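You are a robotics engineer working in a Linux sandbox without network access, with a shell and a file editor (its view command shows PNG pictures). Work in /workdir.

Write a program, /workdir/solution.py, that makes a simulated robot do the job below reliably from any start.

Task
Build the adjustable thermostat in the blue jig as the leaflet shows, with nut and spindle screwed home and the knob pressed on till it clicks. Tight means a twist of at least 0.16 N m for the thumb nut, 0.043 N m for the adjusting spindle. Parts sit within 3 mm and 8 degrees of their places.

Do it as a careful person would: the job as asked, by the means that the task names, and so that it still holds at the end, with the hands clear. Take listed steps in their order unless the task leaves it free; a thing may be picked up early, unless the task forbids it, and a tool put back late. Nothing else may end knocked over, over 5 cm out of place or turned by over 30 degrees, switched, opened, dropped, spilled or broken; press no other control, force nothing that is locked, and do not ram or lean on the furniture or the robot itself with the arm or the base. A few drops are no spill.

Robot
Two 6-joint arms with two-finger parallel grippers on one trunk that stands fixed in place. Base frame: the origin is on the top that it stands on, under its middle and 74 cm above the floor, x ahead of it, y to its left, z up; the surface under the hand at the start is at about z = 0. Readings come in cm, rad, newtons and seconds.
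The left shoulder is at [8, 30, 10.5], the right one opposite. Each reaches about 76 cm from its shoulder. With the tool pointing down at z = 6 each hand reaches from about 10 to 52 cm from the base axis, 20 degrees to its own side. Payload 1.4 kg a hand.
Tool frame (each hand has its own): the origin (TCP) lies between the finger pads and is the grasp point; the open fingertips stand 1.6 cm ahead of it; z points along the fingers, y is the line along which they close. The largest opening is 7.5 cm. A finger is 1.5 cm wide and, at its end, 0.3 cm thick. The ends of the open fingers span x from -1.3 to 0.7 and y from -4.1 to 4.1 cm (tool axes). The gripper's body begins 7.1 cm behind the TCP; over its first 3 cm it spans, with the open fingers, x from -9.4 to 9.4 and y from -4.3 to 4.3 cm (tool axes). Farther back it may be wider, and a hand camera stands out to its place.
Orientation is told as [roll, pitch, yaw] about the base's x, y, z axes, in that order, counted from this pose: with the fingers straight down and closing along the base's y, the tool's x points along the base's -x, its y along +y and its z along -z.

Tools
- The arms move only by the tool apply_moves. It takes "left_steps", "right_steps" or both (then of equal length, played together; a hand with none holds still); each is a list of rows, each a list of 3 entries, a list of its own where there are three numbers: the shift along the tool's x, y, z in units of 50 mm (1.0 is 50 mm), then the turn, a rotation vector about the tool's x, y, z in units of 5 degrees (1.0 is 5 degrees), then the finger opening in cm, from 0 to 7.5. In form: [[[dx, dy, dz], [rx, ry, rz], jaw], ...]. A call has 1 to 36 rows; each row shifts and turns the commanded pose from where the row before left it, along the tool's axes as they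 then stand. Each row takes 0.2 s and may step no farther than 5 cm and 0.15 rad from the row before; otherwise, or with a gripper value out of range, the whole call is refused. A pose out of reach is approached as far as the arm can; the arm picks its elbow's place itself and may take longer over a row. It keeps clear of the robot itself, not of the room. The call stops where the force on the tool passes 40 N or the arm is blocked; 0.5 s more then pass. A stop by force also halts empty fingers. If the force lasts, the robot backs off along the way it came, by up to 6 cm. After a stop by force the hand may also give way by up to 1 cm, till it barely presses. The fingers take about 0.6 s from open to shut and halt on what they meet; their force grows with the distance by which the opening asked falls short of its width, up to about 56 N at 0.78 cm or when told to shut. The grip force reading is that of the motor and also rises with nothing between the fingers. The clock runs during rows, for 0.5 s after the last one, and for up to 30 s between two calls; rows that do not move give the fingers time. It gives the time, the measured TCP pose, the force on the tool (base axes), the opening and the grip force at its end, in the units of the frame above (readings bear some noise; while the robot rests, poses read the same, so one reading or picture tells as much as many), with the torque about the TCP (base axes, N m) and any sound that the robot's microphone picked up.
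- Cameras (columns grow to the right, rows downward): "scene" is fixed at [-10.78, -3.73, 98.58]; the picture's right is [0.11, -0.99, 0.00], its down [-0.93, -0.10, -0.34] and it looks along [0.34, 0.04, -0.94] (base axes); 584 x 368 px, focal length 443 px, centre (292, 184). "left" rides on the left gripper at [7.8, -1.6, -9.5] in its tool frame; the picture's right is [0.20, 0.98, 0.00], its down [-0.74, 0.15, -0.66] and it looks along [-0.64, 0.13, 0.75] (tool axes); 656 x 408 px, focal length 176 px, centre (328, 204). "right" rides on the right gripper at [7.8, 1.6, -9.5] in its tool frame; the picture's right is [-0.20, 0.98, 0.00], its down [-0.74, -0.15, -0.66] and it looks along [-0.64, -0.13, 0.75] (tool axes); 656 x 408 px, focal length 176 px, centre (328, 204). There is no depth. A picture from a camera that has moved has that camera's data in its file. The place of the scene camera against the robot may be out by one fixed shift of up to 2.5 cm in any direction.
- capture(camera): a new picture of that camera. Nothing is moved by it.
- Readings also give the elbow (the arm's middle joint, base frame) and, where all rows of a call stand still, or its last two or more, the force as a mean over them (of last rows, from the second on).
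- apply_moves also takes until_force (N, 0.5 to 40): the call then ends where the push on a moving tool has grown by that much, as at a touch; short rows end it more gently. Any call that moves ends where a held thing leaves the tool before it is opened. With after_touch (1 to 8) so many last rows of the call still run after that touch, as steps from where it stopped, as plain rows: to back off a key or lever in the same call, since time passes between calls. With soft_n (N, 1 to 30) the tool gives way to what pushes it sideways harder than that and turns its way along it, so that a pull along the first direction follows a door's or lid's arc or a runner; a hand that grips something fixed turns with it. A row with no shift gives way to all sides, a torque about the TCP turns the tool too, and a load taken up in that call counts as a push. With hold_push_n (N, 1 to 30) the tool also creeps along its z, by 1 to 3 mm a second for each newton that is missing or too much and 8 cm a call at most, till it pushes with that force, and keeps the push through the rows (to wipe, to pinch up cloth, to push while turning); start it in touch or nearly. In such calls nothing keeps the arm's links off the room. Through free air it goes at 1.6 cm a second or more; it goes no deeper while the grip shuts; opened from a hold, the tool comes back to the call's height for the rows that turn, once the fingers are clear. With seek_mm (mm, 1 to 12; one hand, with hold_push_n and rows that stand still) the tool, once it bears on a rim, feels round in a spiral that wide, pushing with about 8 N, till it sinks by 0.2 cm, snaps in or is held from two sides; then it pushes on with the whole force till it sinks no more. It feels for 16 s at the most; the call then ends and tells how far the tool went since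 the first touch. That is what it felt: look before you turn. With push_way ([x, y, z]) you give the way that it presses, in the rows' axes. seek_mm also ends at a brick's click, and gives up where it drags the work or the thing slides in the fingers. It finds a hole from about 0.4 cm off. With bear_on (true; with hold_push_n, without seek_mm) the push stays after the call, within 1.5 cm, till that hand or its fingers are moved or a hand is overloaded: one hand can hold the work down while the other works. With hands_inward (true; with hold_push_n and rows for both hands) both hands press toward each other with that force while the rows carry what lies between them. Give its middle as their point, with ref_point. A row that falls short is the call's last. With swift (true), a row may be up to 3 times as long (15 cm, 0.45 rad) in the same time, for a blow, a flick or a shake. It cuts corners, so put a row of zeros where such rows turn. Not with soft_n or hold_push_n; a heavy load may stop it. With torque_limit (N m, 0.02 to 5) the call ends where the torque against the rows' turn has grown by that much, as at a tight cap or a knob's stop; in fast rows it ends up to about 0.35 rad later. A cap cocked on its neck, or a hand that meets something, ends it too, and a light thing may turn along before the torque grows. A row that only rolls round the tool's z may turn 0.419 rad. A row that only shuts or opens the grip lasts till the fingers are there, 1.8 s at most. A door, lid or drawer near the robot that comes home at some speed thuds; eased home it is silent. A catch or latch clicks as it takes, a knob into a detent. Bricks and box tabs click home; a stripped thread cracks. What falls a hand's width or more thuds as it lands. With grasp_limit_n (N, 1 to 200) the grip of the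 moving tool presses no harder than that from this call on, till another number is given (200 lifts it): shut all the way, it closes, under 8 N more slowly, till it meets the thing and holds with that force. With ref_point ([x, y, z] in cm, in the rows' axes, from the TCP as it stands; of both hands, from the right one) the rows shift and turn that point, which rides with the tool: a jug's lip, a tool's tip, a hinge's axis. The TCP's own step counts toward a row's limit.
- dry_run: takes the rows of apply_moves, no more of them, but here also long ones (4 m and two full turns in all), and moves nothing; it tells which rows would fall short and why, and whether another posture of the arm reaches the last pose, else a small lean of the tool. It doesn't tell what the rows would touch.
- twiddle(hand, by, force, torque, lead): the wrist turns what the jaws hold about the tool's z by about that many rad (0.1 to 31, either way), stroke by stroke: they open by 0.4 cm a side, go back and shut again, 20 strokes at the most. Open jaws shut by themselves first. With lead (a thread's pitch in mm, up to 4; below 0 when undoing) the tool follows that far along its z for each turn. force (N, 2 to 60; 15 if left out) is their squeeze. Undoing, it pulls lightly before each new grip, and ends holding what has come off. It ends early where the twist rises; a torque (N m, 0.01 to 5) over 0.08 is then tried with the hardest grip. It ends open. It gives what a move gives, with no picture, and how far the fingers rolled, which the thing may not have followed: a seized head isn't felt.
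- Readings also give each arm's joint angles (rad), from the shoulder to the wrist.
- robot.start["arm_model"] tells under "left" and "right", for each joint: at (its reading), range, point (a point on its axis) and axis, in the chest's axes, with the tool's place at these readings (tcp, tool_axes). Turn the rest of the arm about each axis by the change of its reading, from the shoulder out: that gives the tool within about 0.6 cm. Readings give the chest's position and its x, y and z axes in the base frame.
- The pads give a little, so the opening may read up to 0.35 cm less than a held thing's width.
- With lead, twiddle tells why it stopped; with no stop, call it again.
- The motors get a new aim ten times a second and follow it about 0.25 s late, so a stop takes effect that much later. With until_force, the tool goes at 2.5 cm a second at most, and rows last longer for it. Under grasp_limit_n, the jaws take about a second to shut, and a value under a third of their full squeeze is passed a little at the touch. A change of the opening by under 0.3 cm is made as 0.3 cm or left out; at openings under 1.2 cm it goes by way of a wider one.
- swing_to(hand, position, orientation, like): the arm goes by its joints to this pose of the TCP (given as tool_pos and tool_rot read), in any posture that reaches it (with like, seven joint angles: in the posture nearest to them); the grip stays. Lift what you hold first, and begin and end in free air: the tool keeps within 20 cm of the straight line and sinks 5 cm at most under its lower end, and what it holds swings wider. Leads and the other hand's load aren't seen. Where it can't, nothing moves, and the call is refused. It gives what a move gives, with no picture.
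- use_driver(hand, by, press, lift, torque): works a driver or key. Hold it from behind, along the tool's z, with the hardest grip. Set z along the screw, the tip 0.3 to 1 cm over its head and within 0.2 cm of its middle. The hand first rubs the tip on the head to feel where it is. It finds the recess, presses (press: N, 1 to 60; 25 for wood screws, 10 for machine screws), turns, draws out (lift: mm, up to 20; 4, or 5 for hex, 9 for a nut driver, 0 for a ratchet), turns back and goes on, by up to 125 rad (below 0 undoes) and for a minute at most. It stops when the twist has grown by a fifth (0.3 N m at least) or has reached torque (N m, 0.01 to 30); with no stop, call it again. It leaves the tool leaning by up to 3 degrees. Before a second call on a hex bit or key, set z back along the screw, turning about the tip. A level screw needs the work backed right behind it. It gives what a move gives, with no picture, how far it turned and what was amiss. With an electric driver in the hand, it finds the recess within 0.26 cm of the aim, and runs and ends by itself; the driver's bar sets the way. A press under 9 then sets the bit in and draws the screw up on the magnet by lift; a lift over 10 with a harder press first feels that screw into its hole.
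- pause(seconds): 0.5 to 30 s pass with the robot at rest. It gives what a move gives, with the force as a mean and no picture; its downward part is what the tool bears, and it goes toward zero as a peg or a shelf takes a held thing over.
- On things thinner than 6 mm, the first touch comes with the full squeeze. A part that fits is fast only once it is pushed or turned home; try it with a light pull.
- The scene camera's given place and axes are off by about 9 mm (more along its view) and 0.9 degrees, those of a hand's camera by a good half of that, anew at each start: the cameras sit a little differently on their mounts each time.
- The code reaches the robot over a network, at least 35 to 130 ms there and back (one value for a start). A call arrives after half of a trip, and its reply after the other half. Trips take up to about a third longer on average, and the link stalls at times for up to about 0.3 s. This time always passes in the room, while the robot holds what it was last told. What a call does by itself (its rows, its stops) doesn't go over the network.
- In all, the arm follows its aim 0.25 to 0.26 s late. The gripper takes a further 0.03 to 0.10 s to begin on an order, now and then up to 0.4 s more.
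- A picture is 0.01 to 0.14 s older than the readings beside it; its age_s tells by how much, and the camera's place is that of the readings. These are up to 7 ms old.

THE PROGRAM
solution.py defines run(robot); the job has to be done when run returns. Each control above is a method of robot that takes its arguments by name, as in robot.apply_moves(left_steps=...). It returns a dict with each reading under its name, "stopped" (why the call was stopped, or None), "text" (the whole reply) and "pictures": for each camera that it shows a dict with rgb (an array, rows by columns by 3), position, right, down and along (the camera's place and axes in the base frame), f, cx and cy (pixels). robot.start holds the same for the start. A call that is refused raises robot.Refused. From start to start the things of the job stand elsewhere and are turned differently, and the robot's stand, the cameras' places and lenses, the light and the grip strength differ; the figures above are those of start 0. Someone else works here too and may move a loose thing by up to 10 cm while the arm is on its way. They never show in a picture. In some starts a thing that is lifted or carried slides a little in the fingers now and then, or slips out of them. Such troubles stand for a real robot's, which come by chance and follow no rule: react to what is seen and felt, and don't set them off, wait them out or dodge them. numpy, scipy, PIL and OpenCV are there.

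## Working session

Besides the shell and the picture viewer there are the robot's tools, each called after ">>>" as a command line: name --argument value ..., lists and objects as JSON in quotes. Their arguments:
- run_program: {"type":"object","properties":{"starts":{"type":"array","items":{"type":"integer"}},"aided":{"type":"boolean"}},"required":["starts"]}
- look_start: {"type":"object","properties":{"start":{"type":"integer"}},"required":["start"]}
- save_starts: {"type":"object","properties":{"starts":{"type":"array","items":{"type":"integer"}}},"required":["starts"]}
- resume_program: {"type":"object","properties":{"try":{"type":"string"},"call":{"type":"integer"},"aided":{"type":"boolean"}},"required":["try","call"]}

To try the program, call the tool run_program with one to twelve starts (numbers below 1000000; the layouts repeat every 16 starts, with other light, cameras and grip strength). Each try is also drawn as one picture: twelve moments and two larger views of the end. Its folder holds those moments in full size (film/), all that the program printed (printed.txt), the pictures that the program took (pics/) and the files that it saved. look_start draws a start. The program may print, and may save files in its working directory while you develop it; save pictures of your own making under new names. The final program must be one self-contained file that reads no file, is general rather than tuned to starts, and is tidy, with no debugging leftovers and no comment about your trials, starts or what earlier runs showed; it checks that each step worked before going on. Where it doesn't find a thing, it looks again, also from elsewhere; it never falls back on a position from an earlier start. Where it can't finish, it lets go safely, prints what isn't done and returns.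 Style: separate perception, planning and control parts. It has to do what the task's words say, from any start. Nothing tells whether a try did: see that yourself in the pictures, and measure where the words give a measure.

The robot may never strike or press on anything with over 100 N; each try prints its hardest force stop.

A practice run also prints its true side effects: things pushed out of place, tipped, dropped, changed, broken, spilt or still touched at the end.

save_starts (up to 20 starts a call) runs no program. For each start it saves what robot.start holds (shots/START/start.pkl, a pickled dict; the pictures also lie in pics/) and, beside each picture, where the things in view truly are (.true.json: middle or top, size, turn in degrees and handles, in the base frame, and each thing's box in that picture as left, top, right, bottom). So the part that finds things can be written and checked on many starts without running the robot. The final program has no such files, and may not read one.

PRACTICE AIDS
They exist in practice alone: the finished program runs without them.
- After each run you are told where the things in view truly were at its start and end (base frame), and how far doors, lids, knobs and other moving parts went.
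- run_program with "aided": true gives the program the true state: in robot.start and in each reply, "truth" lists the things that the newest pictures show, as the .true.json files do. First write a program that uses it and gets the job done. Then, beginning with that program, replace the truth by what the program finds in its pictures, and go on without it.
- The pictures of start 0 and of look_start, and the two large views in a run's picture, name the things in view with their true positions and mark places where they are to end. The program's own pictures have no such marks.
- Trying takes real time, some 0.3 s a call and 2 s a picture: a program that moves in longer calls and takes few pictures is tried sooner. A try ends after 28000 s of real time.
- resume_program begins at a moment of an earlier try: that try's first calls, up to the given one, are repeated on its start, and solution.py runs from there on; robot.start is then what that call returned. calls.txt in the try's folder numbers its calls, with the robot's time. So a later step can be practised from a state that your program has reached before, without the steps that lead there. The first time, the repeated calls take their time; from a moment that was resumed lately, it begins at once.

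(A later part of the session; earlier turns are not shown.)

```bash
cd /workdir && cat src/d_find.py
```

```text
from c_fit import *
# =============================================================================
# Perception: finding things on the table
# =============================================================================

CELL = 0.5
CELLS = np.stack(np.meshgrid(np.arange(-6, 70, CELL), np.arange(-76, 76, CELL), indexing="ij"), -1)
SQUARE_ON = -np.pi / 2       # the yaw of something that faces the robot
FAR_EDGE = 54.0              # nothing farther ahead can be picked up


def at_level(places, level):
    return np.concatenate([places, np.broadcast_to(level, places.shape[:-1])[..., None]], -1)


def box_sum(layer, size):
    """For each cell, the sum over a box of this size around it."""
    cells = tuple(int(s / CELL) // 2 * 2 + 1 for s in size)
    return cv2.boxFilter(layer.astype(np.float32), -1, cells, normalize=False, borderType=cv2.BORDER_CONSTANT)


def distances_to(mask):
    return cv2.distanceTransform((~mask).astype(np.uint8), cv2.DIST_L2, 5) * CELL


def grown(mask, by):
    return distances_to(mask) <= by


def around(point, radius):
    return np.linalg.norm(CELLS - point[:2], axis=-1) < radius


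def at_cells(layer, points):
    """What the layer holds in the cells that these points lie over."""
    cells = np.clip(np.rint((points[..., :2] - CELLS[0, 0]) / CELL).astype(int), 0, np.array(layer.shape) - 1)
    return layer[cells[..., 0], cells[..., 1]]


def footprint(things):
    """The cells that the things stand on."""
    points, mask = at_level(CELLS, 0.1).reshape(-1, 3), np.zeros(CELLS.shape[:2], bool)
    for thing in things:
        mask |= thing.shape.distance(carry(inverse(thing.world), points), 0.1).reshape(mask.shape) < 0.1
    return mask


class Still(View):
    """A frozen view, made ready for searching; `scenery` is what is known to stand on the table."""
    COARSE = 4

    def __init__(self, view, scenery=()):
        self.__dict__.update(view.__dict__, tints=tint_maps(view.rgb, True))
        pixels = np.stack(np.meshgrid(*(np.arange(0, size, self.COARSE) + 1.5 for size in self.size)), -1)
        rays, kernel = self.rays(pixels.reshape(-1, 2)), np.ones((3, 3), np.uint8)
        robot, known = (np.minimum(first_hits(solids, self.camera.place, rays)[0], 1e3).reshape(pixels.shape[:2])
                        for solids in (self.solids, scenery))
        self.ranges = np.where(cv2.erode(robot, kernel) < 1e3, -1.0, cv2.dilate(known, kernel))
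        backed = cv2.resize(np.uint8(self.ranges < 1e3), self.size, interpolation=cv2.INTER_NEAREST)
        self.tints[..., LIGHT] += self.tints[..., DARK] // 4 * 3 * backed      # on a fixture, any grey stands out
        self.tints[..., BLACK] = cv2.dilate(self.tints[..., BLACK], kernel)
        self.blot_out(())

    def blot_out(self, parts):
        """Hides the parts that have been told, so that they are not mistaken for others."""
        mask = np.zeros(self.size[::-1], np.uint8)
        for part in parts:
            pixels, depth = self.project(carry(part.world, part.shape.edges[::3, :3]))
            if depth.min() > 1:
                cv2.fillConvexPoly(mask, cv2.convexHull(np.int32(np.rint(pixels))), 1)
        self.untold = cv2.dilate(mask, np.ones((3, 3), np.uint8)) == 0

    def sample(self, points, facing=UP):
        """The row and column of points on a surface, and the pixels per cm that each is seen with (0: hidden)."""
        pixels, depth = self.project(points)
        framed = self.holds(pixels) & (depth > 1)
        x, y = np.moveaxis(np.rint(pixels * framed[..., None]).astype(int), -1, 0)
        towards = self.camera.place - points
        distance, height = np.linalg.norm(towards, axis=-1), np.maximum((towards * facing).sum(-1), 0)
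        seen = framed & (distance < self.ranges[y // self.COARSE, x // self.COARSE] + 0.5) & (height > 0.4 * distance)
        return (y, x), seen * np.minimum(self.focal * np.sqrt(height / np.maximum(depth, 1) ** 3), 1.3 * self.focal / distance)


def tints_at(stills, points, tints=slice(None), facing=UP):
    """The tints that the stills show at these points, the sharpest counting most, and where they show any."""
    total, weights = 0, 0
    for still in stills:
        pixel, sharpness = still.sample(points, facing)
        weight = np.minimum(sharpness, 10.0) ** 3
        shown = still.tints[(*pixel, tints)]
        total, weights = total + (shown.T * (weight * still.untold[pixel]).T).T, weights + weight
    return (total.T / np.maximum(255 * weights.T, 1e-6)).T, weights > 0


def covered(stills, level):
    """How sure it is that something other than the table lies in each cell: every still that sees it says so."""
    bare, seen = np.zeros(CELLS.shape[:2]), np.zeros(CELLS.shape[:2], bool)
    for still in stills:
        pixel, sharpness = still.sample(at_level(CELLS, level))
        dark, black, pale = np.moveaxis(still.tints[pixel][..., DARK:] / 255, -1, 0)
        bare = np.maximum(bare, (sharpness > 2) * (dark + black) * (1 - pale))
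        seen |= sharpness > 2
    return seen * (1 - bare), seen


def find_fixtures(stills):
    """Rough poses of the jig, the board and the rack: patches of their colour with bare table around."""
    tints, seen = tints_at(stills, at_level(CELLS, 1.2))
    found = {}
    for name, paint in (("jig", "blue"), ("board", "green"), ("rack", "green")):
        size = np.ptp(SHAPES[name].box, axis=0)[:2]
        colour, table = tints[..., TINT_OF[paint]], tints[..., DARK] + tints[..., BLACK]
        inside = box_sum(colour, size) / (box_sum(seen, size) + 0.15 * size.prod() / CELL ** 2)
        border = box_sum(table, size + 5) - box_sum(table, size)
        score = inside * border / (box_sum(seen, size + 5) - box_sum(seen, size) + 20 / CELL ** 2)
        best = np.unravel_index(score.argmax(), score.shape)
        if score[best] > 0.2:
            found[name] = pose((*CELLS[best], 0), SQUARE_ON)
            tints[(np.abs(CELLS - CELLS[best]) < size[::-1] / 2 + 2).all(-1), TINT_OF[paint]] = 0
    return found


def find_leaflets(stills):
    """The standing leaflets: long straight borders, facing the robot, between the table and a pale sheet."""
    pale, count = np.zeros((2, *CELLS.shape[:2]))
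    for still in stills:
        pixel, sharpness = still.sample(at_level(CELLS, 0.0))
        pale, count = pale + (sharpness > 2) * still.tints[(*pixel, PALE)] / 255, count + (sharpness > 2)
    pale, seen = pale / np.maximum(count, 1), count > 0
    width, leaflets = SHAPES["leaflet"].box[1, 0] * 2, []
    along, across = np.arange(-90, 90, CELL), np.arange(20, 80, CELL)

    def turned(layer, yaw):
        """The layer in the axes of a leaflet with this yaw: rows lead away from the robot."""
        places = carry(pose(rotation=yaw), at_level(np.stack(np.meshgrid(along, across), -1), 0.0))
        return cv2.remap(layer.astype(np.float32), np.float32((places[..., :2] - CELLS[0, 0])[..., ::-1] / CELL), None,
                         cv2.INTER_LINEAR)
    while len(leaflets) < 3:
        best = (0.15,)
        for yaw in SQUARE_ON + np.radians(np.arange(-70, 71, 1.5)):
            sheet, table, known = (box_sum(turned(layer, yaw), (0, 2.5)) / 5 for layer in (pale, seen - pale, seen))
            border = np.roll(sheet, -3, 0) * np.roll(table, 3, 0)
            score = box_sum(1.3 * border - 0.3 * np.roll(known, -3, 0), (width - 1, 0)) * CELL / width
            row, column = np.unravel_index(score.argmax(), score.shape)
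            best = max(best, (score[row, column], yaw, along[column], across[row]))
        if len(best) == 1:
            break
        leaflets.append(Frame(pose(rotation=best[1]) @ pose((*best[2:], 0)), None, SHAPES["leaflet"], "leaflet"))
        pale, seen = (layer * ~grown(footprint(leaflets), 3.0) for layer in (pale, seen))
    return leaflets


def find_strangers(stills, things):
    """The cells in which something stands that is none of the known things."""
    tints = tints_at(stills, at_level(CELLS, 0.6))[0]
    filled = (tints[..., :LIGHT].sum(-1) > 0.4) | ((covered(stills, 0.4)[0] > 0.5) & (tints[..., LIGHT] > 0.4))
    filled &= ~grown(footprint(things), 1.3) & (CELLS[..., 0] < FAR_EDGE)
    return filled & (box_sum(filled, (2.0, 2.0)) * CELL ** 2 > 1.2)


# =============================================================================
# Perception: telling the parts
# =============================================================================

Guess = collections.namedtuple("Guess", "score where level")      # level: it lies squarely on the table or a ledge
BY_SIZE = ("bracket", "bridge", "bimetal", "copper", "brass", "spindle", "spacer", "ring", "nut", "knob", "washer", "tube", "pin")
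CLARITY = {"knob": 0.75, "nut": 0.88}      # the share of their edges that show at best
POSSIBLE, LIKELY, SURE = 0.6, 0.97, 1.12      # scores of guesses
LEVELS = {"jig": (2.19,), "board": (BOARD_TOP, PEG_SEAT), "rack": (RACK_FLOOR, RAIL_TOP)}


def attitudes_of(name, fallen):
    return ["lying" if name == "spindle" else "upright"] + fallen * TUMBLES.get(name, [])


def attitude_of(name, where):
    """The attitude that is nearest to this pose."""
    return max(attitudes_of(name, True), key=lambda attitude: turn(ATTITUDES[attitude])[2] @ where[2, :3])


def heights_under(points, things):
    """How high the table or the things reach at these points, seen from above."""
    eye = np.r_[points[:, :2].mean(0), 1000.0]
    rays = unit(points - eye)
    return np.maximum(eye[2] + rays[:, 2] * first_hits(things, eye, rays)[0], 0.0)


def grounded(shape, where):
    """The pose, shifted up or down till the part touches the table."""
    return pose(-carry(where, shape.edges[:, :3])[:, 2].min() * UP) @ where


def draped(shape, where, things):
    """The pose in which a part that is laid there comes to rest on the table and the things."""
    for freedom in (0.3, 0.2, 0.1, 0.03, 0.0):
        points, middle = carry(where, shape.edges[::2, :3]), carry(where, shape.edges[:, :3].mean(0))
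        rises = np.c_[np.ones(len(points)), np.cross(points - middle, UP)[:, :2]]
        lift, *tilt = linprog([1, 0, 0], -rises, points[:, 2] - heights_under(points, things),
                              bounds=[(None, None)] + 2 * [(-freedom, freedom)]).x
        where = pose(middle + lift * UP, (*tilt, 0)) @ pose(-middle) @ where
    return where


class Stencil:
    """Points on a part at rest over the origin and around it, the way they face, and the part's tints."""
    INNER = 24

    def __init__(self, name, attitude):
        shape, step, random = SHAPES[name], 0.05, np.random.default_rng(0)
        rest = pose(rotation=ATTITUDES[attitude])
        rest = rest if attitude == "upright" else draped(shape, rest, [])
        corners = carry(rest, shape.edges[:, :3])
        low, high = corners.min(0), corners.max(0)
        places = np.stack(np.meshgrid(*(np.arange(low[k] - 1, high[k] + 1, step) for k in (0, 1))), -1)
        eye = np.array([0, 0, 500.0])
        rays = unit(at_level(places, 0.0).reshape(-1, 3) - eye)
        distance, _, piece = first_hits([Frame(rest, None, shape)], eye, rays)
        solid = np.isfinite(distance).reshape(places.shape[:2])
        depth, gap = (cv2.distanceTransform(np.uint8(mask), cv2.DIST_L2, 5).ravel() * step for mask in (solid, ~solid))
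        inner = np.r_[depth.argmax(), random.choice(np.flatnonzero(depth > min(0.1, 0.6 * depth.max())), self.INNER - 1)]
        outer = random.choice(np.flatnonzero((gap > 0.35) & (gap < 0.6)), 20)
        tops = eye + rays[inner] * distance[inner, None]
        origin = np.r_[tops[0, :2], 0.0]
        self.rest, self.probes = pose(-origin) @ rest, 1
        self.points = np.vstack([tops, at_level(places.reshape(-1, 2)[outer], np.median(tops[:, 2]))]) - origin
        self.facing = np.tile(UP, (len(self.points), 1))
        self.tints = np.array([TINT_OF.get(shape.pieces[k].paint, BLACK) for k in piece[np.r_[inner, 20 * [inner[0]]]]])
        if name == "knob" and attitude != "lying":
            self._use_wall(shape.box[1, 0])

    def _use_wall(self, radius):
        """For a round part whose ends shine like the table."""
        count, inner = np.arange(len(self.points)), np.arange(len(self.points)) < self.INNER
        outward = np.c_[np.cos(2.4 * count), np.sin(2.4 * count), 0 * count]
        self.points = np.where(inner[:, None], radius * outward + np.outer(0.5 + count % 3 / 4, UP), (radius + 0.6) * outward)
        self.facing, self.probes = np.where(inner[:, None], outward, unit(outward + UP)), 5

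    def contrast(self, stills, poses, stride=1):
        """How much more the part's tints show in it than around it, with the stencil at each of these poses."""
        points, facing = carry_all(poses, self.points[::stride]), self.facing[::stride] @ np.swapaxes(poses[:, :3, :3], 1, 2)
        shown, seen = tints_at(stills, points, self.tints[::stride], facing)
        inner, outer = (((shown * seen)[:, some].sum(1) + guess) / (seen[:, some].sum(1) + 1)
                        for some, guess in ((slice(self.INNER // stride), 0.2), (slice(self.INNER // stride, None), 0.2)))
        return inner - outer


stencil = functools.cache(Stencil)


def resting_places(area, fixtures, shape, props):
    """Points of the area on the table, on the fixtures' ledges, and wherever the props may hold a part up."""
    shifts = CELL * np.array([(0, 0), (0.5, 0), (0, 0.5), (0.5, 0.5)][:4 if shape.radius < 2 else 1])
    layers = [(area & ~footprint(fixtures), 0.0)]
    for fixture in fixtures:
        for level in LEVELS[fixture.name]:
            ledge = footprint([fixture])
            if level == PEG_SEAT:
                pegs = carry(fixture.world, at_level(np.array(BOARD_PEGS), 0.0))[:, :2]
                ledge &= np.linalg.norm(CELLS[:, :, None] - pegs, axis=-1).min(-1) < 1.4
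            layers.append((area & ledge, level))
    heights = heights_under(at_level(CELLS, 0.0).reshape(-1, 3), props).reshape(area.shape)
    for level in np.arange(0.8, heights.max(), 0.8):
        layers.append((area & (heights < level + 0.4) & grown(heights > level - 0.4, shape.radius), level))
    return np.vstack([at_level(CELLS[mask] + shift, level) for mask, level in layers for shift in shifts])


def likely_poses(stills, name, attitude, places, count=20):
    """The poses at which the part's tints show in it and not around it, best first."""
    pattern = stencil(name, attitude)
    probes = slice(pattern.probes)
    shown = tints_at(stills, places[:, None] + pattern.points[probes], pattern.tints[probes], pattern.facing[probes])[0].max(1)
    places = places[np.argsort(-shown)[:min((shown > 0.08).sum(), 2000 * pattern.probes)]]
    period = 2 * np.pi if attitude == "lying" else np.pi / 12 if name in ROUND else np.pi / 2 if name == "tube" else 2 * np.pi
    yaws = np.arange(0, period - 0.01, np.pi / 12)
    place, yaw = np.indices((len(places), len(yaws))).reshape(2, -1)
    poses = np.array([pose(rotation=angle) for angle in yaws])[yaw]
    poses[:, :3, 3], yaws = places[place], yaws[yaw]
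    for stride, keep in ((4, 1500), (1, 500)):
        contrast = pattern.contrast(stills, poses, stride)
        best = np.argsort(-contrast)[:min(keep, (contrast > 0.08).sum())]
        poses, yaws = poses[best], yaws[best]
    found = []
    while len(poses) and len(found) < count:
        found.append(poses[0] @ pattern.rest)
        apart = np.abs(poses[:, :3, 3] - poses[0, :3, 3]) > [0.8, 0.8, 0.1]
        distinct = apart.any(1) | (np.abs(wrap(yaws - yaws[0], period)) > 0.6)
        poses, yaws = poses[distinct], yaws[distinct]
    return found


def appraise(stills, name, attitude, where, others, level):
    """Fits a part near this pose to the stills that show it best; edges and tints make up the score."""
    belief, pattern = Belief(), stencil(name, attitude)
    on_rails = abs(carry(where, carry(inverse(pattern.rest), np.zeros(3)))[2] - RAIL_TOP) < 0.01
    sink, lean = (0.25, 0.12) if not level else (0.12, 0.085) if on_rails else (0.02, 0.005)
    part = belief.reset(Frame(where, None, SHAPES[name], name), spread(0.0, 0.0))
    belief.widen(part, spread((0.33, 0.33, sink), (lean, lean, 0.12)), np.eye(3))
    laid, inner = where @ inverse(pattern.rest), slice(pattern.INNER)
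    sharpness = np.array([np.minimum(still.sample(carry(laid, pattern.points[inner]), pattern.facing[inner])[1], 12).mean()
                          for still in stills])
    views = [copy.copy(stills[k]) for k in np.argsort(-sharpness)[:4] if sharpness[k] > 0.55 * sharpness.max()]
    if not views:
        return Guess(0.0, where, level)
    for view in views:
        view.camera = belief.reset(Frame(view.camera.world), spread(0.05, 0.003))
    fit = Fit(belief, [(view, [part]) for view in views], others)
    edges = min(fit.match(part) / CLARITY.get(name, 1.0), 1.0) * fit.seen(part) / (fit.seen(part) + 4)
    tints = min(pattern.contrast(stills, (part.world @ inverse(pattern.rest))[None])[0], 0.85)
    return Guess(edges + 0.5 * tints, part.world, level)


def is_alike(name, first, second):
    """Whether the part looks the same at both poses."""
    step, middle = inverse(first) @ second, SHAPES[name].middle
    turned = tilt_of(step) if name in (*ROUND, "tube") else np.linalg.norm(turn_of(step[:3, :3]))
    return np.linalg.norm(carry(step, middle) - middle) < 0.6 and (turned < 0.4 or turned > 2.7 and name in REVERSIBLE)


def guess_part(stills, name, places, others, props):
    """The distinct poses that a part may have, best first; if there are props, it has fallen among them."""
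    guesses, shape = [], SHAPES[name]
    for attitude in attitudes_of(name, bool(props)):
        for rank, where in enumerate(likely_poses(stills, name, attitude, places)):
            if rank > 5 and max(guess.score for guess in guesses) > SURE:
                break
            lodged = draped(shape, where, props) if props else where
            level = np.abs((lodged - where)[2] @ np.c_[shape.box, [1, 1]].T).max() < 0.15
            guesses += [appraise(stills, name, attitude, start, others, level) for start in (where, lodged)[:2 - level]]
    guesses.sort(key=lambda guess: -guess.score)
    return [guess for k, guess in enumerate(guesses) if not any(is_alike(name, guess.where, g.where) for g in guesses[:k])]
```

```bash
cd /workdir && cat src/g_scene.py
```

```text
from f_arm import *
from d_find import *
# =============================================================================
# Perception: the scene
# =============================================================================

SLIDE = np.array([0.4, 0.02, 0.3, 0.06, 0.18, 0.03])      # how a part may slide and turn between the pads


class Scene:
    """Everything that is known to be on the table, kept up to date from pictures."""

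    def __init__(self, robot):
        self.belief = Belief()
        self.rig = Rig(robot, self.belief)
        self.fixtures, self.parts, self.leaflets = {}, [], []
        self.strangers = np.zeros(CELLS.shape[:2], bool)
        self.to_strangers = np.zeros(CELLS.shape[:2])      # till it has been seen, anything may stand anywhere
        self.trunk = Frame(np.eye(4), None, SHAPES["trunk"])

    @property
    def things(self):
        return [*self.fixtures.values(), *self.parts]

    @property
    def robot_solids(self):
        return [self.trunk] + [solid for arm in self.rig.arms for solid in arm.solids]

    def add_part(self, name, where, level=True):
        part = Frame(where, None, SHAPES[name], name)
        self.parts.append(part)
        self.rest(part, where, 0.2, 0.07)
        if not level:
            self.belief.widen(part, spread((0, 0, 0.15), (0.06, 0.06, 0)), np.eye(3))
        elif name in PLATES:
            self.belief.widen(part, spread((0, 0, 0.03), (0.02, 0.02, 0)))
        return part

    def rest(self, part, where, shift, angle, parent=None):
        """Notes that the part lies level there, give or take so much sideways and about the vertical."""
        part.put(where, parent)
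        spun = part.name in ROUND and abs(where[2, 2]) > 0.98
        self.belief.reset(part, spread((shift, shift, 0.015), (0.004, 0.004, 1e-4 if spun else angle)), np.eye(3))

    # ---- following things ----

    def _fit(self, views, things, **options):
        sightings = []
        for view in views:
            back = inverse(view.camera.world)
            near = [thing for thing in things for middle in [carry(back, thing.middle)]
                    if middle[2] > -thing.shape.radius and np.linalg.norm(middle) < 20 + 4 * thing.shape.radius]
            sightings.append((view, near or things[:3]))
        robot = self.robot_solids if not views[0].solids else []
        return Fit(self.belief, sightings, self.things + self.leaflets + robot, **options)

    def _fit_hands(self, views, things):
        """Fits the views to things at rest; a hand whose view does not match gets a second try with more doubt."""
        before, fixtures = self.belief.snapshot(), list(self.fixtures.values())
        fit = self._fit(views, things)
        astray = [contour.view.camera.parent for contour in fit.contours
                  for found, count in [contour.tally(fixtures)] if count > 50 and found < 0.65 * count]
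        if astray:
            first = self.belief.snapshot()
            self.belief.restore(before)
            for hand in astray:
                self.belief.widen(hand, spread(0.4, 0.02))
            second = self._fit(views, things)
            if second.match(*fixtures) > fit.match(*fixtures) + 0.08:
                return second
            self.belief.restore(first)
        return fit

    def relocate(self, part, views, fit, pivot, doubt, lead=40):
        """Moves the part to where it shows plainly better than in this fit, within a doubt about a pivot."""
        best, need = self.belief.snapshot(), fit.evidence(part) + lead
        for where in fit.rivals(part, pivot, doubt):
            part.put(where, part.parent)
            self.belief.reset(part, spread(0.03, 0.015))
            trial = self._fit(views, [part], only=[part])
            if trial.evidence(part) > need and trial.match(part, faint=True) > 0.66:
                best, need, fit = self.belief.snapshot(), trial.evidence(part), trial
        self.belief.restore(best)
        return fit

    def fit(self, views, wary=False):
        """Brings the belief in line with these views of the present moment: first the hands, then their loads.

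        A load is suspected of having slid if it matches badly, or if one is `wary`."""
        loads = {arm.load: arm for arm in self.rig.arms if arm.load}
        fit = self._fit_hands(views, [thing for thing in self.things if thing not in loads])
        for part, arm in loads.items():
            held = self._fit(views, [part])
            if held.seen(part, faint=True) > 40 and (wary or held.match(part, faint=True) < 0.6):
                held = self.relocate(part, views, held, arm.hand.world @ pose((0.12, 0, TIP - 0.3)), SLIDE)
            fit.contours += held.contours
        return fit

    def look(self, *arms, wary=False):
        return self.fit([arm.view() for arm in arms], wary)

    @staticmethod
    def shown(fit, part):
        return fit.match(part) / CLARITY.get(part.name, 1.0)

    def fit_fingers(self, arm):
        """Finds how the camera sits on its hand from the fingers' outline; tells whether that has worked."""
        view, before = arm.view(), self.belief.snapshot()
        offsets = np.random.default_rng(0).multivariate_normal(np.zeros(6), self.belief.of(arm.camera), 12)
        for offset in (np.zeros(6), *offsets):
            arm.camera.nudge(offset)
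            if Fit(self.belief, [(view, arm.fingers)], arm.body).match(*arm.fingers) > 0.75:
                return True
            self.belief.restore(before)
        return False

    # ---- finding things ----

    def keep_view(self, arm):
        """A frozen view whose camera stays in the belief, so that it can be fitted later."""
        view = arm.view().freeze(self.robot_solids)
        self.belief.reset(view.camera, spread(0.0, 0.0))
        self.belief.mix(view.camera, 0.0, arm.hand, twist_rates(arm.camera.local))
        self.belief.mix(view.camera, 1.0, arm.camera, np.eye(6))
        return view

    def frozen_views(self, *arms):
        views = [arm.view() for arm in arms]
        self.fit(views)
        return [view.freeze(self.robot_solids) for view in views]

    def still(self, arm):
        return Still(*self.frozen_views(arm), [*self.fixtures.values(), *self.leaflets])

    def measure(self, part, where, views):
        """Fits the part afresh to frozen views, starting from this pose."""
        self.rest(part, where, 0.04, 0.04, part.parent)
        lean = 0.06 if part.name == "pin" else 0.02
        self.belief.widen(part, spread((0, 0, 0.05), (lean, lean, 0)))
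        return self._fit(views, [part])

    def find_scenery(self, views, least_match):
        """Finds the fixtures and the leaflets in kept views; the arms' faults come out with them."""
        fixtures = {name: Frame(np.eye(4), None, SHAPES[name], name) for name in LEVELS}
        for fixture in fixtures.values():
            self.belief.reset(fixture, spread((2, 2, 1e-3), (1e-4, 1e-4, 0.05)))
        before = self.belief.snapshot()
        for _ in range(4):
            found = find_fixtures([Still(view) for view in views])
            if len(found) < len(fixtures):
                break
            self.belief.covariance = before[0].copy()
            for name, where in found.items():
                fixtures[name].put(where)
            fit = Fit(self.belief, [(view, list(fixtures.values())) for view in views])
            if min(fit.match(fixture) for fixture in fixtures.values()) > least_match:
                self.fixtures, self.leaflets = fixtures, find_leaflets([Still(view) for view in views])
                return True
        self.belief.restore(before)
        return False

    def identify(self, stills, name, area, least_score, fallen):
        """Adds the part where the stills show it best; gives it, or None, and places that need a closer look."""
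        for still in stills:
            still.blot_out(self.parts)
        props = self.things if fallen else []
        places = resting_places(area, list(self.fixtures.values()), SHAPES[name], props)
        guesses = [guess._replace(score=guess.score - 0.1 * at_cells(self.strangers, guess.where[:3, 3]))
                   for guess in guess_part(stills, name, places, self.things + self.leaflets, props)]
        guesses.sort(key=lambda guess: -guess.score)
        if not guesses or guesses[0].score < least_score:
            return None, [guess.where for guess in guesses[:2] if guess.score > POSSIBLE]
        best = guesses[0]
        rivals = [guess.where for guess in guesses[1:3] if guess.score > best.score - 0.12
                  and (name != "spacer" or np.linalg.norm(twist_between(guess.where, best.where)[:3]) < 2)]
        return self.add_part(name, best.where, best.level), [best.where, *rivals] if rivals or best.score < SURE else []

    def note_strangers(self, stills):
        for still in stills:
            still.blot_out(self.parts)
        self.strangers = find_strangers(stills, self.things + self.leaflets)
        self.to_strangers = distances_to(self.strangers)
```

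```bash
cd /workdir && cat src/h_plan.py
```

```text
from g_scene import *
# =============================================================================
# Planning: grips, viewpoints and routes
# =============================================================================

# The pads meet a part at (x, z), with the fingertips reaching past that by the bite.  The hand has one of the
# yaws about the part's axis, any lean about the line between its pads, and the skew about its own axis.
Contact = collections.namedtuple("Contact", "x z bite width yaws skew", defaults=[0.0])
Grip = collections.namedtuple("Grip", "flaw hand width")
Transfer = collections.namedtuple("Transfer", "merit arm hold width goal")

ONE, ALONG, ACROSS = (0.0,), (0.0, np.pi), (np.pi / 2, -np.pi / 2)
QUARTERS = ALONG + ACROSS
CONTACTS = {
    "bracket": [(STUD_X, 2.3, 0.8, 0.49, QUARTERS), (3.3, 2.1, 0.7, 1.2, ALONG), (3.3, 2.1, 0.7, 0.69, ACROSS)],
    "bimetal": [(x, 0.06, 0.38, 1.8, ALONG) for x in (-0.65, -0.45, -0.2, 0.3)],
    "copper": [(x, 0.06, 0.36, 1.8, ALONG) for x in (0.0, 0.3, 0.55)],
    "brass": [(x, 0.06, 0.36, 1.8, ALONG) for x in (0.15, 0.4, 0.65)],
    "bridge": [(x, 0.1, 0.55, 1.8, ALONG) for x in (2.2, 2.5, 2.8, 3.1, 3.4)],
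    "tube": [(0, 1.55, 0.5, 0.85, ONE)], "pin": [(0, 1.0, 0.33, 0.4, ONE)],
    "spacer": [(0, 0.42, 0.33, 2.21, ONE)], "ring": [(0, 0.25, 0.25, 2.42, ONE)],
    "washer": [(0, 0.09, 0.15, 1.41, ONE)], "nut": [(0, 0.9, 0.45, 2.4, ONE)],
    "knob": [(0, 0.9, 0.6, 2.56, ONE)], "spindle": [(0, 2.5, 0.42, 1.8, ONE)],
}
# Poorer holds, for a part that lies where there is no room for the others.
SPARE_CONTACTS = {
    "bimetal": [(x, 0.06, 0.38, 1.38 - 0.054 * x, ALONG) for x in (1.9, 2.2, 2.5)],
    "copper": [(-2.3, 0.06, 0.4, 0.65, ALONG)], "brass": [(-2.3, 0.06, 0.4, 0.81, ALONG)],
}
# Holds that only serve to shift a part or to turn it over.
ROUGH_CONTACTS = {
    "bimetal": [(CUP_X, 0.06, 0.38, 1.16, ALONG)], "copper": [(3.0, 0.06, 0.36, 0.74, ALONG)],
    "brass": [(3.6, 0.06, 0.36, 0.61, ALONG), (3.1, -0.25, 0.1, 0.4, ALONG)],
    "bridge": [(x, 0.1, 0.4, 1.8, ALONG) for x in (-0.6, 1.0, 4.5, 5.6)],
    "spindle": [(0, 2.5, 0.42, 2.0, ONE, skew) for skew in (0.45, -0.45)],
}
SHALLOW_BITES = ((0.25, 0.4), (0.12, 0.8))      # and how much poorer they are
PAD_PLACE = {"nut": 0.0, "spindle": 0.0, "knob": 0.0, "pin": 0.4, "tube": 0.25}      # along the tool's x
LEANS = np.radians(np.arange(-180, 180, 5))
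PARKED = np.array([0.0, -0.5, 2.2, 0.05, np.pi / 2, 0.0])
RIGHTING_TILTS = (0.0, 0.15, 0.35, 0.7, 1.15, 1.3, 1.65, 1.85)      # at which a part is let go to topple the rest of the way
SPARE_GAP = 0.8       # how much wider than a part the fingers open
ROUTE_MARGIN = 1.5
ARM_MARGIN = 2.5      # how much more room the arms leave each other
STRANGER_HEIGHT = 9.5       # how tall things are taken to be that do not belong to the kit


def raised(poses, height):
    return pose(height * UP) @ poses


def spins_of(name):
    """The turns about its axis that leave a part as it was."""
    count = 24 if name in ROUND else 4 if name == "tube" else 1
    return np.array([pose(rotation=angle) for angle in np.arange(count) * 2 * np.pi / count])


def finger_room(points, gap):
    """How near points in the tool frame come to the fingers."""
    return min(shape.distance(points - [0, side * gap / 2, 0], 1.0).min(initial=1.0)
               for shape, side in zip(FINGERS, (1, -1)))


def in_sight(solids, eye, points):
    """Which of the points none of the solids hides from the eye."""
    return first_hits(solids, eye, unit(points - eye))[0] > np.linalg.norm(points - eye, axis=1) - 0.12


def clearances(gaps, points):
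    """What is left of the gaps at points of a hand, which needs more room the farther from its tips."""
    return gaps - 0.06 * (TIP - points[:, 2])


def levelling(where):
    """How a part stands to the table, whatever its place and yaw: the row of its pose that gives heights."""
    return tuple(np.round(where[2], 2))


def hand_on(name, contact, rotation, bite, slope):
    """The hand's pose in the part's frame; a hand whose x slopes up or down holds with its pads' low corner."""
    corner = TIP_FAR + 0.25 if slope > 0 else TIP_NEAR - 0.32
    on_pad = np.interp(abs(slope) * (name != "spindle"), (0.05, 0.25), (PAD_PLACE.get(name, 0.12), corner))
    return pose((contact.x, 0, contact.z), rotation) @ pose((-on_pad, 0, bite - TIP))


@functools.cache
def grips_between(name, start, goal, rough):
    """Grips that keep the hand off the table with the part at both levellings, best first."""
    rows, options, grips = np.swapaxes([start, goal] @ spins_of(name), 0, 1), [], []
    for table, flaw in ((CONTACTS, 0.0), (SPARE_CONTACTS, 0.8), (ROUGH_CONTACTS, 0.8))[:2 + rough]:
        for contact in (Contact(*entry) for entry in table.get(name, [])):
            for yaw, lean in itertools.product(contact.yaws, LEANS):
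                rotation = turn(yaw * UP) @ turn((0, lean, 0)) @ TOOL_DOWN @ turn(contact.skew * UP)
                steepest = rows[[0, 1], (rows[..., :3] @ rotation[:, 2]).argmin(1)]
                tilt = np.arccos(np.clip(-steepest[:, :3] @ rotation[:, 2], -1, 1)).max()
                options.append((tilt, flaw, contact, rotation, steepest))
    least = min(option[0] for option in options)
    for tilt, flaw, contact, rotation, steepest in options:
        bites = [(contact.bite, 0.0)] + [entry for entry in SHALLOW_BITES if entry[0] < contact.bite - 0.1]
        for bite, poorer in bites * int(tilt < min(least + 0.54, 1.4)):
            hand = hand_on(name, contact, rotation, bite, steepest[0, :3] @ rotation[:, 0])
            points = hand_points(round(contact.width + SPARE_GAP, 1))
            heights = steepest[:, :3] @ carry(hand, points).T + steepest[:, 3:]
            if clearances(heights, points).min() > -0.11:
                if finger_room(carry(inverse(hand), SHAPES[name].edges[:, :3]), contact.width + 0.1) > 0:
                    grips.append(Grip(0.8 * (tilt - least) + flaw + poorer, hand, contact.width))
    return sorted(grips, key=lambda grip: grip.flaw)


@functools.cache
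def releases_for(name):
    """Tilted poses on and just over the table, and the tilt that the part surely topples to from each."""
    shape, releases = SHAPES[name], []
    axes = [(0, 1, 0)] if name in (*ROUND, "tube") else [(0, 1, 0), (0, -1, 0), (1, 0, 0), (-1, 0, 0)]
    for tilt, axis in itertools.product(RIGHTING_TILTS, np.array(axes)):
        end = pose(rotation=(tilt + 0.1) * axis)
        for _ in range(4):
            end = draped(shape, end, [])
        releases += [(raised(grounded(shape, pose(rotation=tilt * axis)), drop), tilt_of(end)) for drop in (0.0, 0.5, 1.0)]
    return releases


class Planner:
    """Finds postures and routes that keep the arms clear of the table, its things and each other."""

    def __init__(self, scene):
        self.scene, self.random = scene, np.random.default_rng(1)
        self.whim = 0.0      # how far chance sways the choice of a grip, so that one that failed is not kept to
        self.stances = {}

    # ---- room ----

    def _gaps(self, points, things, within):
        """Each point's distance from the table and the things, up to a limit."""
        flat = points.reshape(-1, 3)
        beside, above = at_cells(self.scene.to_strangers, flat), flat[:, 2] - STRANGER_HEIGHT
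        gaps = np.minimum(np.minimum(flat[:, 2], within), np.hypot(beside, np.maximum(above, 0)) - 0.5)
        tree = cKDTree(flat, balanced_tree=False, compact_nodes=False)
        for thing in things:
            near = tree.query_ball_point(thing.middle, thing.shape.radius + within)
            if near:
                gaps[near] = np.minimum(gaps[near], thing.shape.distance(carry(inverse(thing.world), flat[near]), within))
        return gaps.reshape(points.shape[:-1])

    def _arm_room(self, arm, postures, company=None):
        """The room around the arm's links, with the other arm as it is or in each posture of `company`."""
        balls, other = arm.balls(postures), self.scene.rig.other(arm)
        hand, links = slice(len(HAND_BALLS) + 1), slice(len(HAND_BALLS), OWN_BASE.start)

        def apart(first, first_radii, second, second_radii):
            distance = np.linalg.norm(first[..., :, None, :] - second[..., None, :, :], axis=-1)
            return (distance - first_radii[:, None] - second_radii).min((-1, -2))
        return np.min([(self._gaps(balls[..., links, :], self.scene.leaflets, 8.0) - BALL_RADII[links]).min(-1),
                       (np.linalg.norm(balls[..., :2], axis=-1) - BALL_RADII).min(-1) - 4.0,
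                       apart(balls[..., hand, :], BALL_RADII[hand], balls[..., OWN_BASE, :], BALL_RADII[OWN_BASE]),
                       *(apart(balls, BALL_RADII + ARM_MARGIN, other.balls(q), BALL_RADII) for q in company or [other.q])], axis=0)

    def _things(self, but=None):
        held = [arm.load for arm in self.scene.rig.arms]
        return [thing for thing in self.scene.things + self.scene.leaflets if thing is not but and thing not in held]

    def room(self, arm, postures):
        """The room around the arm, its hand and its load in each posture."""
        points = hand_points(np.ceil(arm.gap * 2) / 2)[::2]
        if arm.load:
            points = np.vstack([points, carry(arm.load.local, arm.load.shape.edges[::12, :3])])
        gaps = self._gaps(carry_all(arm.hand_pose(postures), points), self._things(), 2 * ROUTE_MARGIN)
        return np.minimum(gaps.min(-1), self._arm_room(arm, postures))

    def _hand_room(self, hand, width, things):
        """The room around a hand at work, shut and open; parts of it that are far from the tips need more."""
        gaps = (round(width, 1), round(width + SPARE_GAP, 1))
        points = np.vstack([hand_points(gap) for gap in gaps])
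        outer = clearances(self._gaps(carry(hand, points), things, 2.0), points).min()
        near = [carry(inverse(hand) @ thing.world, thing.shape.edges[::2, :3]) for thing in things
                if np.linalg.norm(thing.middle - hand[:3, 3]) < thing.shape.radius + 7]
        return min(outer, *(finger_room(np.vstack(near), gap) for gap in gaps)) if near else outer

    # ---- grips ----

    @staticmethod
    def _is_allowed(arm, hand):
        """Whether the robot lets the hand work there, with some play towards the arm's own foot."""
        nearer = pose(0.8 * unit((arm.foot.place - hand[:3, 3]) * [1, 1, 0]) - 0.4 * UP) @ hand
        return arm.may_take(arm.posture(nearer)[0])

    def _best_stance(self, arm, grip, part, places, rise):
        hands, things, best = places @ grip.hand, self._things(part), None
        postures, margins = arm.posture(np.array([hands, raised(hands, rise)]))
        steep = hands[:, 2, 2] < hands[:, 2, 2].min() + 0.015
        usable = np.flatnonzero((margins.min(0) > 0.045) & steep)
        if not len(usable):
            return None
        room = self._arm_room(arm, postures, [PARKED]).min(0)
        ease = np.minimum(margins.min(0), 0.3) - 0.04 * np.abs(postures[0, :, 5]) + 0.08 * np.minimum(room - 4.0, 0)
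        ease -= self.whim * self.random.random(len(ease))
        for k in sorted(usable, key=lambda k: -ease[k]):
            if room[k] < -2.5 or (best and ease[k] + 0.8 < best[0] + 0.02):
                continue
            touching, hovering = (self._hand_room(raised(hands[k], lift), grip.width, things) for lift in (0.0, 0.5))
            sights = carry(places[k], part.shape.edges[::8, :3])
            seen = in_sight(things, carry(hands[k], arm.camera.local[:3, 3]) - 3.0 * UP, sights).mean()
            merit = ease[k] + 1.5 * min(touching, 0.2) + min(hovering, 0.5) - 1.5 * (1 - seen)
            if touching > -0.11 and hovering > 0.12 and (best is None or merit > best[0]):
                if room[k] > 5.5 or self._is_allowed(arm, hands[k]):
                    best = (merit, places[k])
        return best

    def _stance(self, arm, grip, part, where, rise):
        """The best spin of the part at this pose to work at with this grip, as (merit, pose), or None."""
        key = (arm.side, grip.hand.tobytes(), where.tobytes())
        if key not in self.stances:
            self.stances[key] = self._best_stance(arm, grip, part, where @ spins_of(part.name), rise)
        return self.stances[key]

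    def _transfer(self, part, start, goal, rise, rough=False):
        """The best way to take the part from its start to the goal in one grip, or None."""
        grips, best = grips_between(part.name, levelling(start), levelling(goal), rough), None
        for grip, arm in itertools.product(grips, self.scene.rig.arms):
            if best and 2.2 - grip.flaw < best.merit:
                break
            pick = self._stance(arm, grip, part, start, 2.0)
            place = pick and self._stance(arm, grip, part, goal, rise)
            if place and (best is None or pick[0] + place[0] - grip.flaw > best.merit):
                spin = inverse(start) @ pick[1]
                best = Transfer(pick[0] + place[0] - grip.flaw, arm, spin @ grip.hand, grip.width, place[1] @ inverse(spin))
        return best

    def free_spots(self, part, rest, near):
        """Poses of the part on the open table, resting like this, roughly in the order of their distance from a point."""
        rest = pose(-carry(rest, part.shape.middle) * [1, 1, 0]) @ rest
        taken = footprint([*self._things(part), self.scene.trunk]) | (self.scene.to_strangers < 3)
        cells = CELLS[~grown(taken, part.shape.radius + 2.5) & (CELLS[..., 0] > 10) & (CELLS[..., 0] < 45)]
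        order = np.argsort(np.linalg.norm(cells - near[:2], axis=1) * self.random.uniform(1, 4, len(cells)))
        return (pose((*cell, 0), self.random.uniform(-np.pi, np.pi)) @ rest for cell in cells[order[:40]])

    def _righting(self, part, start, near):
        """A transfer to the table that leaves the part nearer to upright once it has toppled, or None."""
        for rest, end_tilt in releases_for(part.name):
            if end_tilt < tilt_of(start) - 0.7 and grips_between(part.name, levelling(start), levelling(rest), True):
                options = (self._transfer(part, start, spot, 2.0, True) for spot in self.free_spots(part, rest, near))
                options = list(itertools.islice(filter(None, options), 3))
                if options:
                    return max(options, key=lambda way: way.merit)
        return None

    def move_for(self, part, goal, rise):
        """The next transfer that brings the part on towards the goal, or None, and whether it ends there.

        If one grip will not do, the part is first righted, or shifted to a spot from which it goes on."""
        self.stances, near, options = {}, (2 * goal[:3, 3] + part.place) / 3, []
        attitude = attitude_of(part.name, part.world)
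        tumbled = attitude in TUMBLES.get(part.name, [])
        way = self._transfer(part, part.world, goal, rise)
        if way:
            return way, True
        way = self._righting(part, part.world, near) if tumbled else None
        if way:
            return way, False
        for spot in self.free_spots(part, stencil(part.name, attitude).rest, near):
            first = self._transfer(part, part.world, spot, 2.0, True)
            second = first and (self._transfer(part, spot, goal, rise) or tumbled and self._righting(part, spot, near))
            if second:
                options.append((first.merit + 2 * second.merit, first))
            if len(options) > 2:
                break
        return max(options, key=lambda option: option[0])[1] if options else None, False

    def stroke(self, hand):
        """The arm that can best roll round this upright hand's axis, and the hand's turns in a clockwise stroke."""
        options = []
        for arm in self.scene.rig.arms:
            outward = hand[:2, 3] - arm.foot.place[:2]
            angles = yaw_of(hand @ pose(rotation=TOOL_DOWN)) - np.arctan2(*outward[::-1]) + np.linspace(-1.9, 1.9, 17)
            turns = np.array([pose(rotation=angle) for angle in angles])
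            margins = arm.posture(np.array([hand @ turns, raised(hand @ turns, 1.0)]))[1].min(0)
            options.append((np.minimum(margins, 0.3).sum() - 10 * (margins.min() < 0.04), arm, turns))
        return max(options, key=lambda option: option[0])[1:]

    # ---- viewpoints ----

    def viewpoint(self, arm, sights, distances, elevations, merit=None, company=()):
        """A route to a posture from which the arm's camera sees these points well, or None.

        `company` are poses that the other hand is going to take meanwhile."""
        count, uniform, target, other = 12000, self.random.uniform, sights.mean(0), self.scene.rig.other(arm)
        azimuth, elevation = uniform(-np.pi, np.pi, count), uniform(*elevations, count)
        towards = np.c_[np.cos(elevation) * np.cos(azimuth), np.cos(elevation) * np.sin(azimuth), np.sin(elevation)]
        eyes = target + towards * uniform(*distances, count)[:, None]
        leans = Rotation.from_rotvec(self.random.normal(0, 0.45, (count, 3)) * [1, 1, 0]).as_matrix()
        cameras = np.tile(np.eye(4), (count, 1, 1))
        cameras[:, :3, :3] = leans @ turns_about(UP, uniform(-np.pi, np.pi, count)) @ TOOL_DOWN @ arm.camera.local[:3, :3]
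        cameras[:, :3, 3] = eyes
        x, y, depth = np.einsum("na,nab->bn", target - eyes, cameras[:, :3, :3])
        postures, margins = arm.posture(cameras @ inverse(arm.camera.local))
        framed = (np.abs(x) < 1.2 * depth) & (np.abs(y) < 0.75 * depth)
        past_hand = (y < -0.4 * depth) | (np.abs(x) > (0.75 + 0.04 * arm.gap) * depth + 0.55 * y)
        usable = np.flatnonzero(framed & past_hand & (margins > 0.06))
        worth = -0.05 * np.linalg.norm(eyes - target, axis=1) - 0.03 * depth - 0.08 * np.abs(postures - arm.q).max(1)
        worth = worth + (merit(towards) if merit else 0)
        theirs = [other.q] + [other.posture(hand)[0] for hand in company]
        usable = usable[self._arm_room(arm, postures[usable], theirs) > ROUTE_MARGIN]
        usable = usable[np.argsort(-worth[usable])[:400]]
        usable = usable[self.room(arm, postures[usable]) > ROUTE_MARGIN][:60] if len(usable) else usable
        standing = self._things() + [self.scene.trunk, *other.links, other.foot]
        moments = [standing + other.solids_at(hand) for hand in company or [other.hand.world]]
        for k in usable:
            local, own = carry(inverse(cameras[k]), sights), arm.solids_at(cameras[k] @ inverse(arm.camera.local))
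            shown = (np.abs(local[:, :2]) < [1.6, 1.0] * local[:, 2:]).all(1) & in_sight(own, eyes[k], sights)
            worth[k] += 3.0 * np.mean([shown & in_sight(solids, eyes[k], sights) for solids in moments])
        for k in usable[np.argsort(-worth[usable])[:8]]:
            if "no clear posture" not in arm.objection(postures[k:k + 1]):
                route = self.route(arm, postures[k], 15)
                if route:
                    return route
        return None

    # ---- routes ----

    def _is_clear(self, arm, stations, margin):
        legs = [np.linspace(a, b, int(np.abs(b - a) @ [45, 45, 35, 25, 20, 12] / 2.0) + 2) for a, b in zip(stations, stations[1:])]
        postures = np.vstack(legs)
        tips = arm.hand_pose(postures)[:, :3, 3]
        room, needed = self.room(arm, postures), margin
        for end in (0, -1):
            spare = min(0.7 * room[end], room[end] - 0.1) - 0.3 * (ROUTE_MARGIN - margin)
            needed = np.minimum(needed, spare + 0.1 * margin * np.linalg.norm(tips - tips[end], axis=1))
        ease = arm.kinematics.margin(postures)
        if (room < needed).any() or ease.min() < min(ease[0], ease[-1], 0.03) - 0.01:
            return False
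        return not arm.objection(postures[np.linspace(1, len(postures) - 1, 24).astype(int)])

    def route(self, arm, goal, tries=150, margin=ROUTE_MARGIN):
        """Postures that lead the arm to the goal posture: straight, over the top, or by a random way."""
        start, back, limits = arm.q, -SHOULDER, arm.kinematics.range
        ways = [[start + back * lift] * (lift > 0) + [goal + back * sink] * (sink > 0)
                for lift, sink in itertools.product((0, 0.12, 0.25, 0.45), repeat=2)]
        ways.sort(key=lambda way: np.linalg.norm(np.diff([start, *way, goal], axis=0), axis=1).sum())
        for size in np.linspace(0.15, 0.7, tries):
            lift, sink = self.random.choice((0.1, 0.25), 2)
            between = (start + goal) / 2 + back * 0.4 + self.random.normal(0, size, 6)
            ways.append([start + back * lift, np.clip(between, limits[:, 0] + 0.15, limits[:, 1] - 0.15), goal + back * sink])
        for way in ways:
            route = [*(np.clip(q, limits[:, 0] + 0.05, limits[:, 1] - 0.05) for q in way), goal]
            if self._is_clear(arm, [start, *route], margin):
                return route
        return None

    def way_out(self, arm):
        """A nearby posture with more room, which the arm reaches without coming nearer to anything; or None."""
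        steps = self.random.normal(0, 0.07, (120, 1, 6)) * [1, 1, 1, 1.5, 1.5, 1]
        postures = arm.q + steps * np.array([0.0, 0.3, 0.65, 1.0])[:, None]
        room = np.minimum(self.room(arm, postures), 20 * arm.kinematics.margin(postures))
        for k in np.argsort(-room[:, -1])[:15]:
            if room[k].min() > room[k, 0] - 0.1 and not arm.objection(postures[k, 1:]):
                return postures[k, -1]
        return None
```

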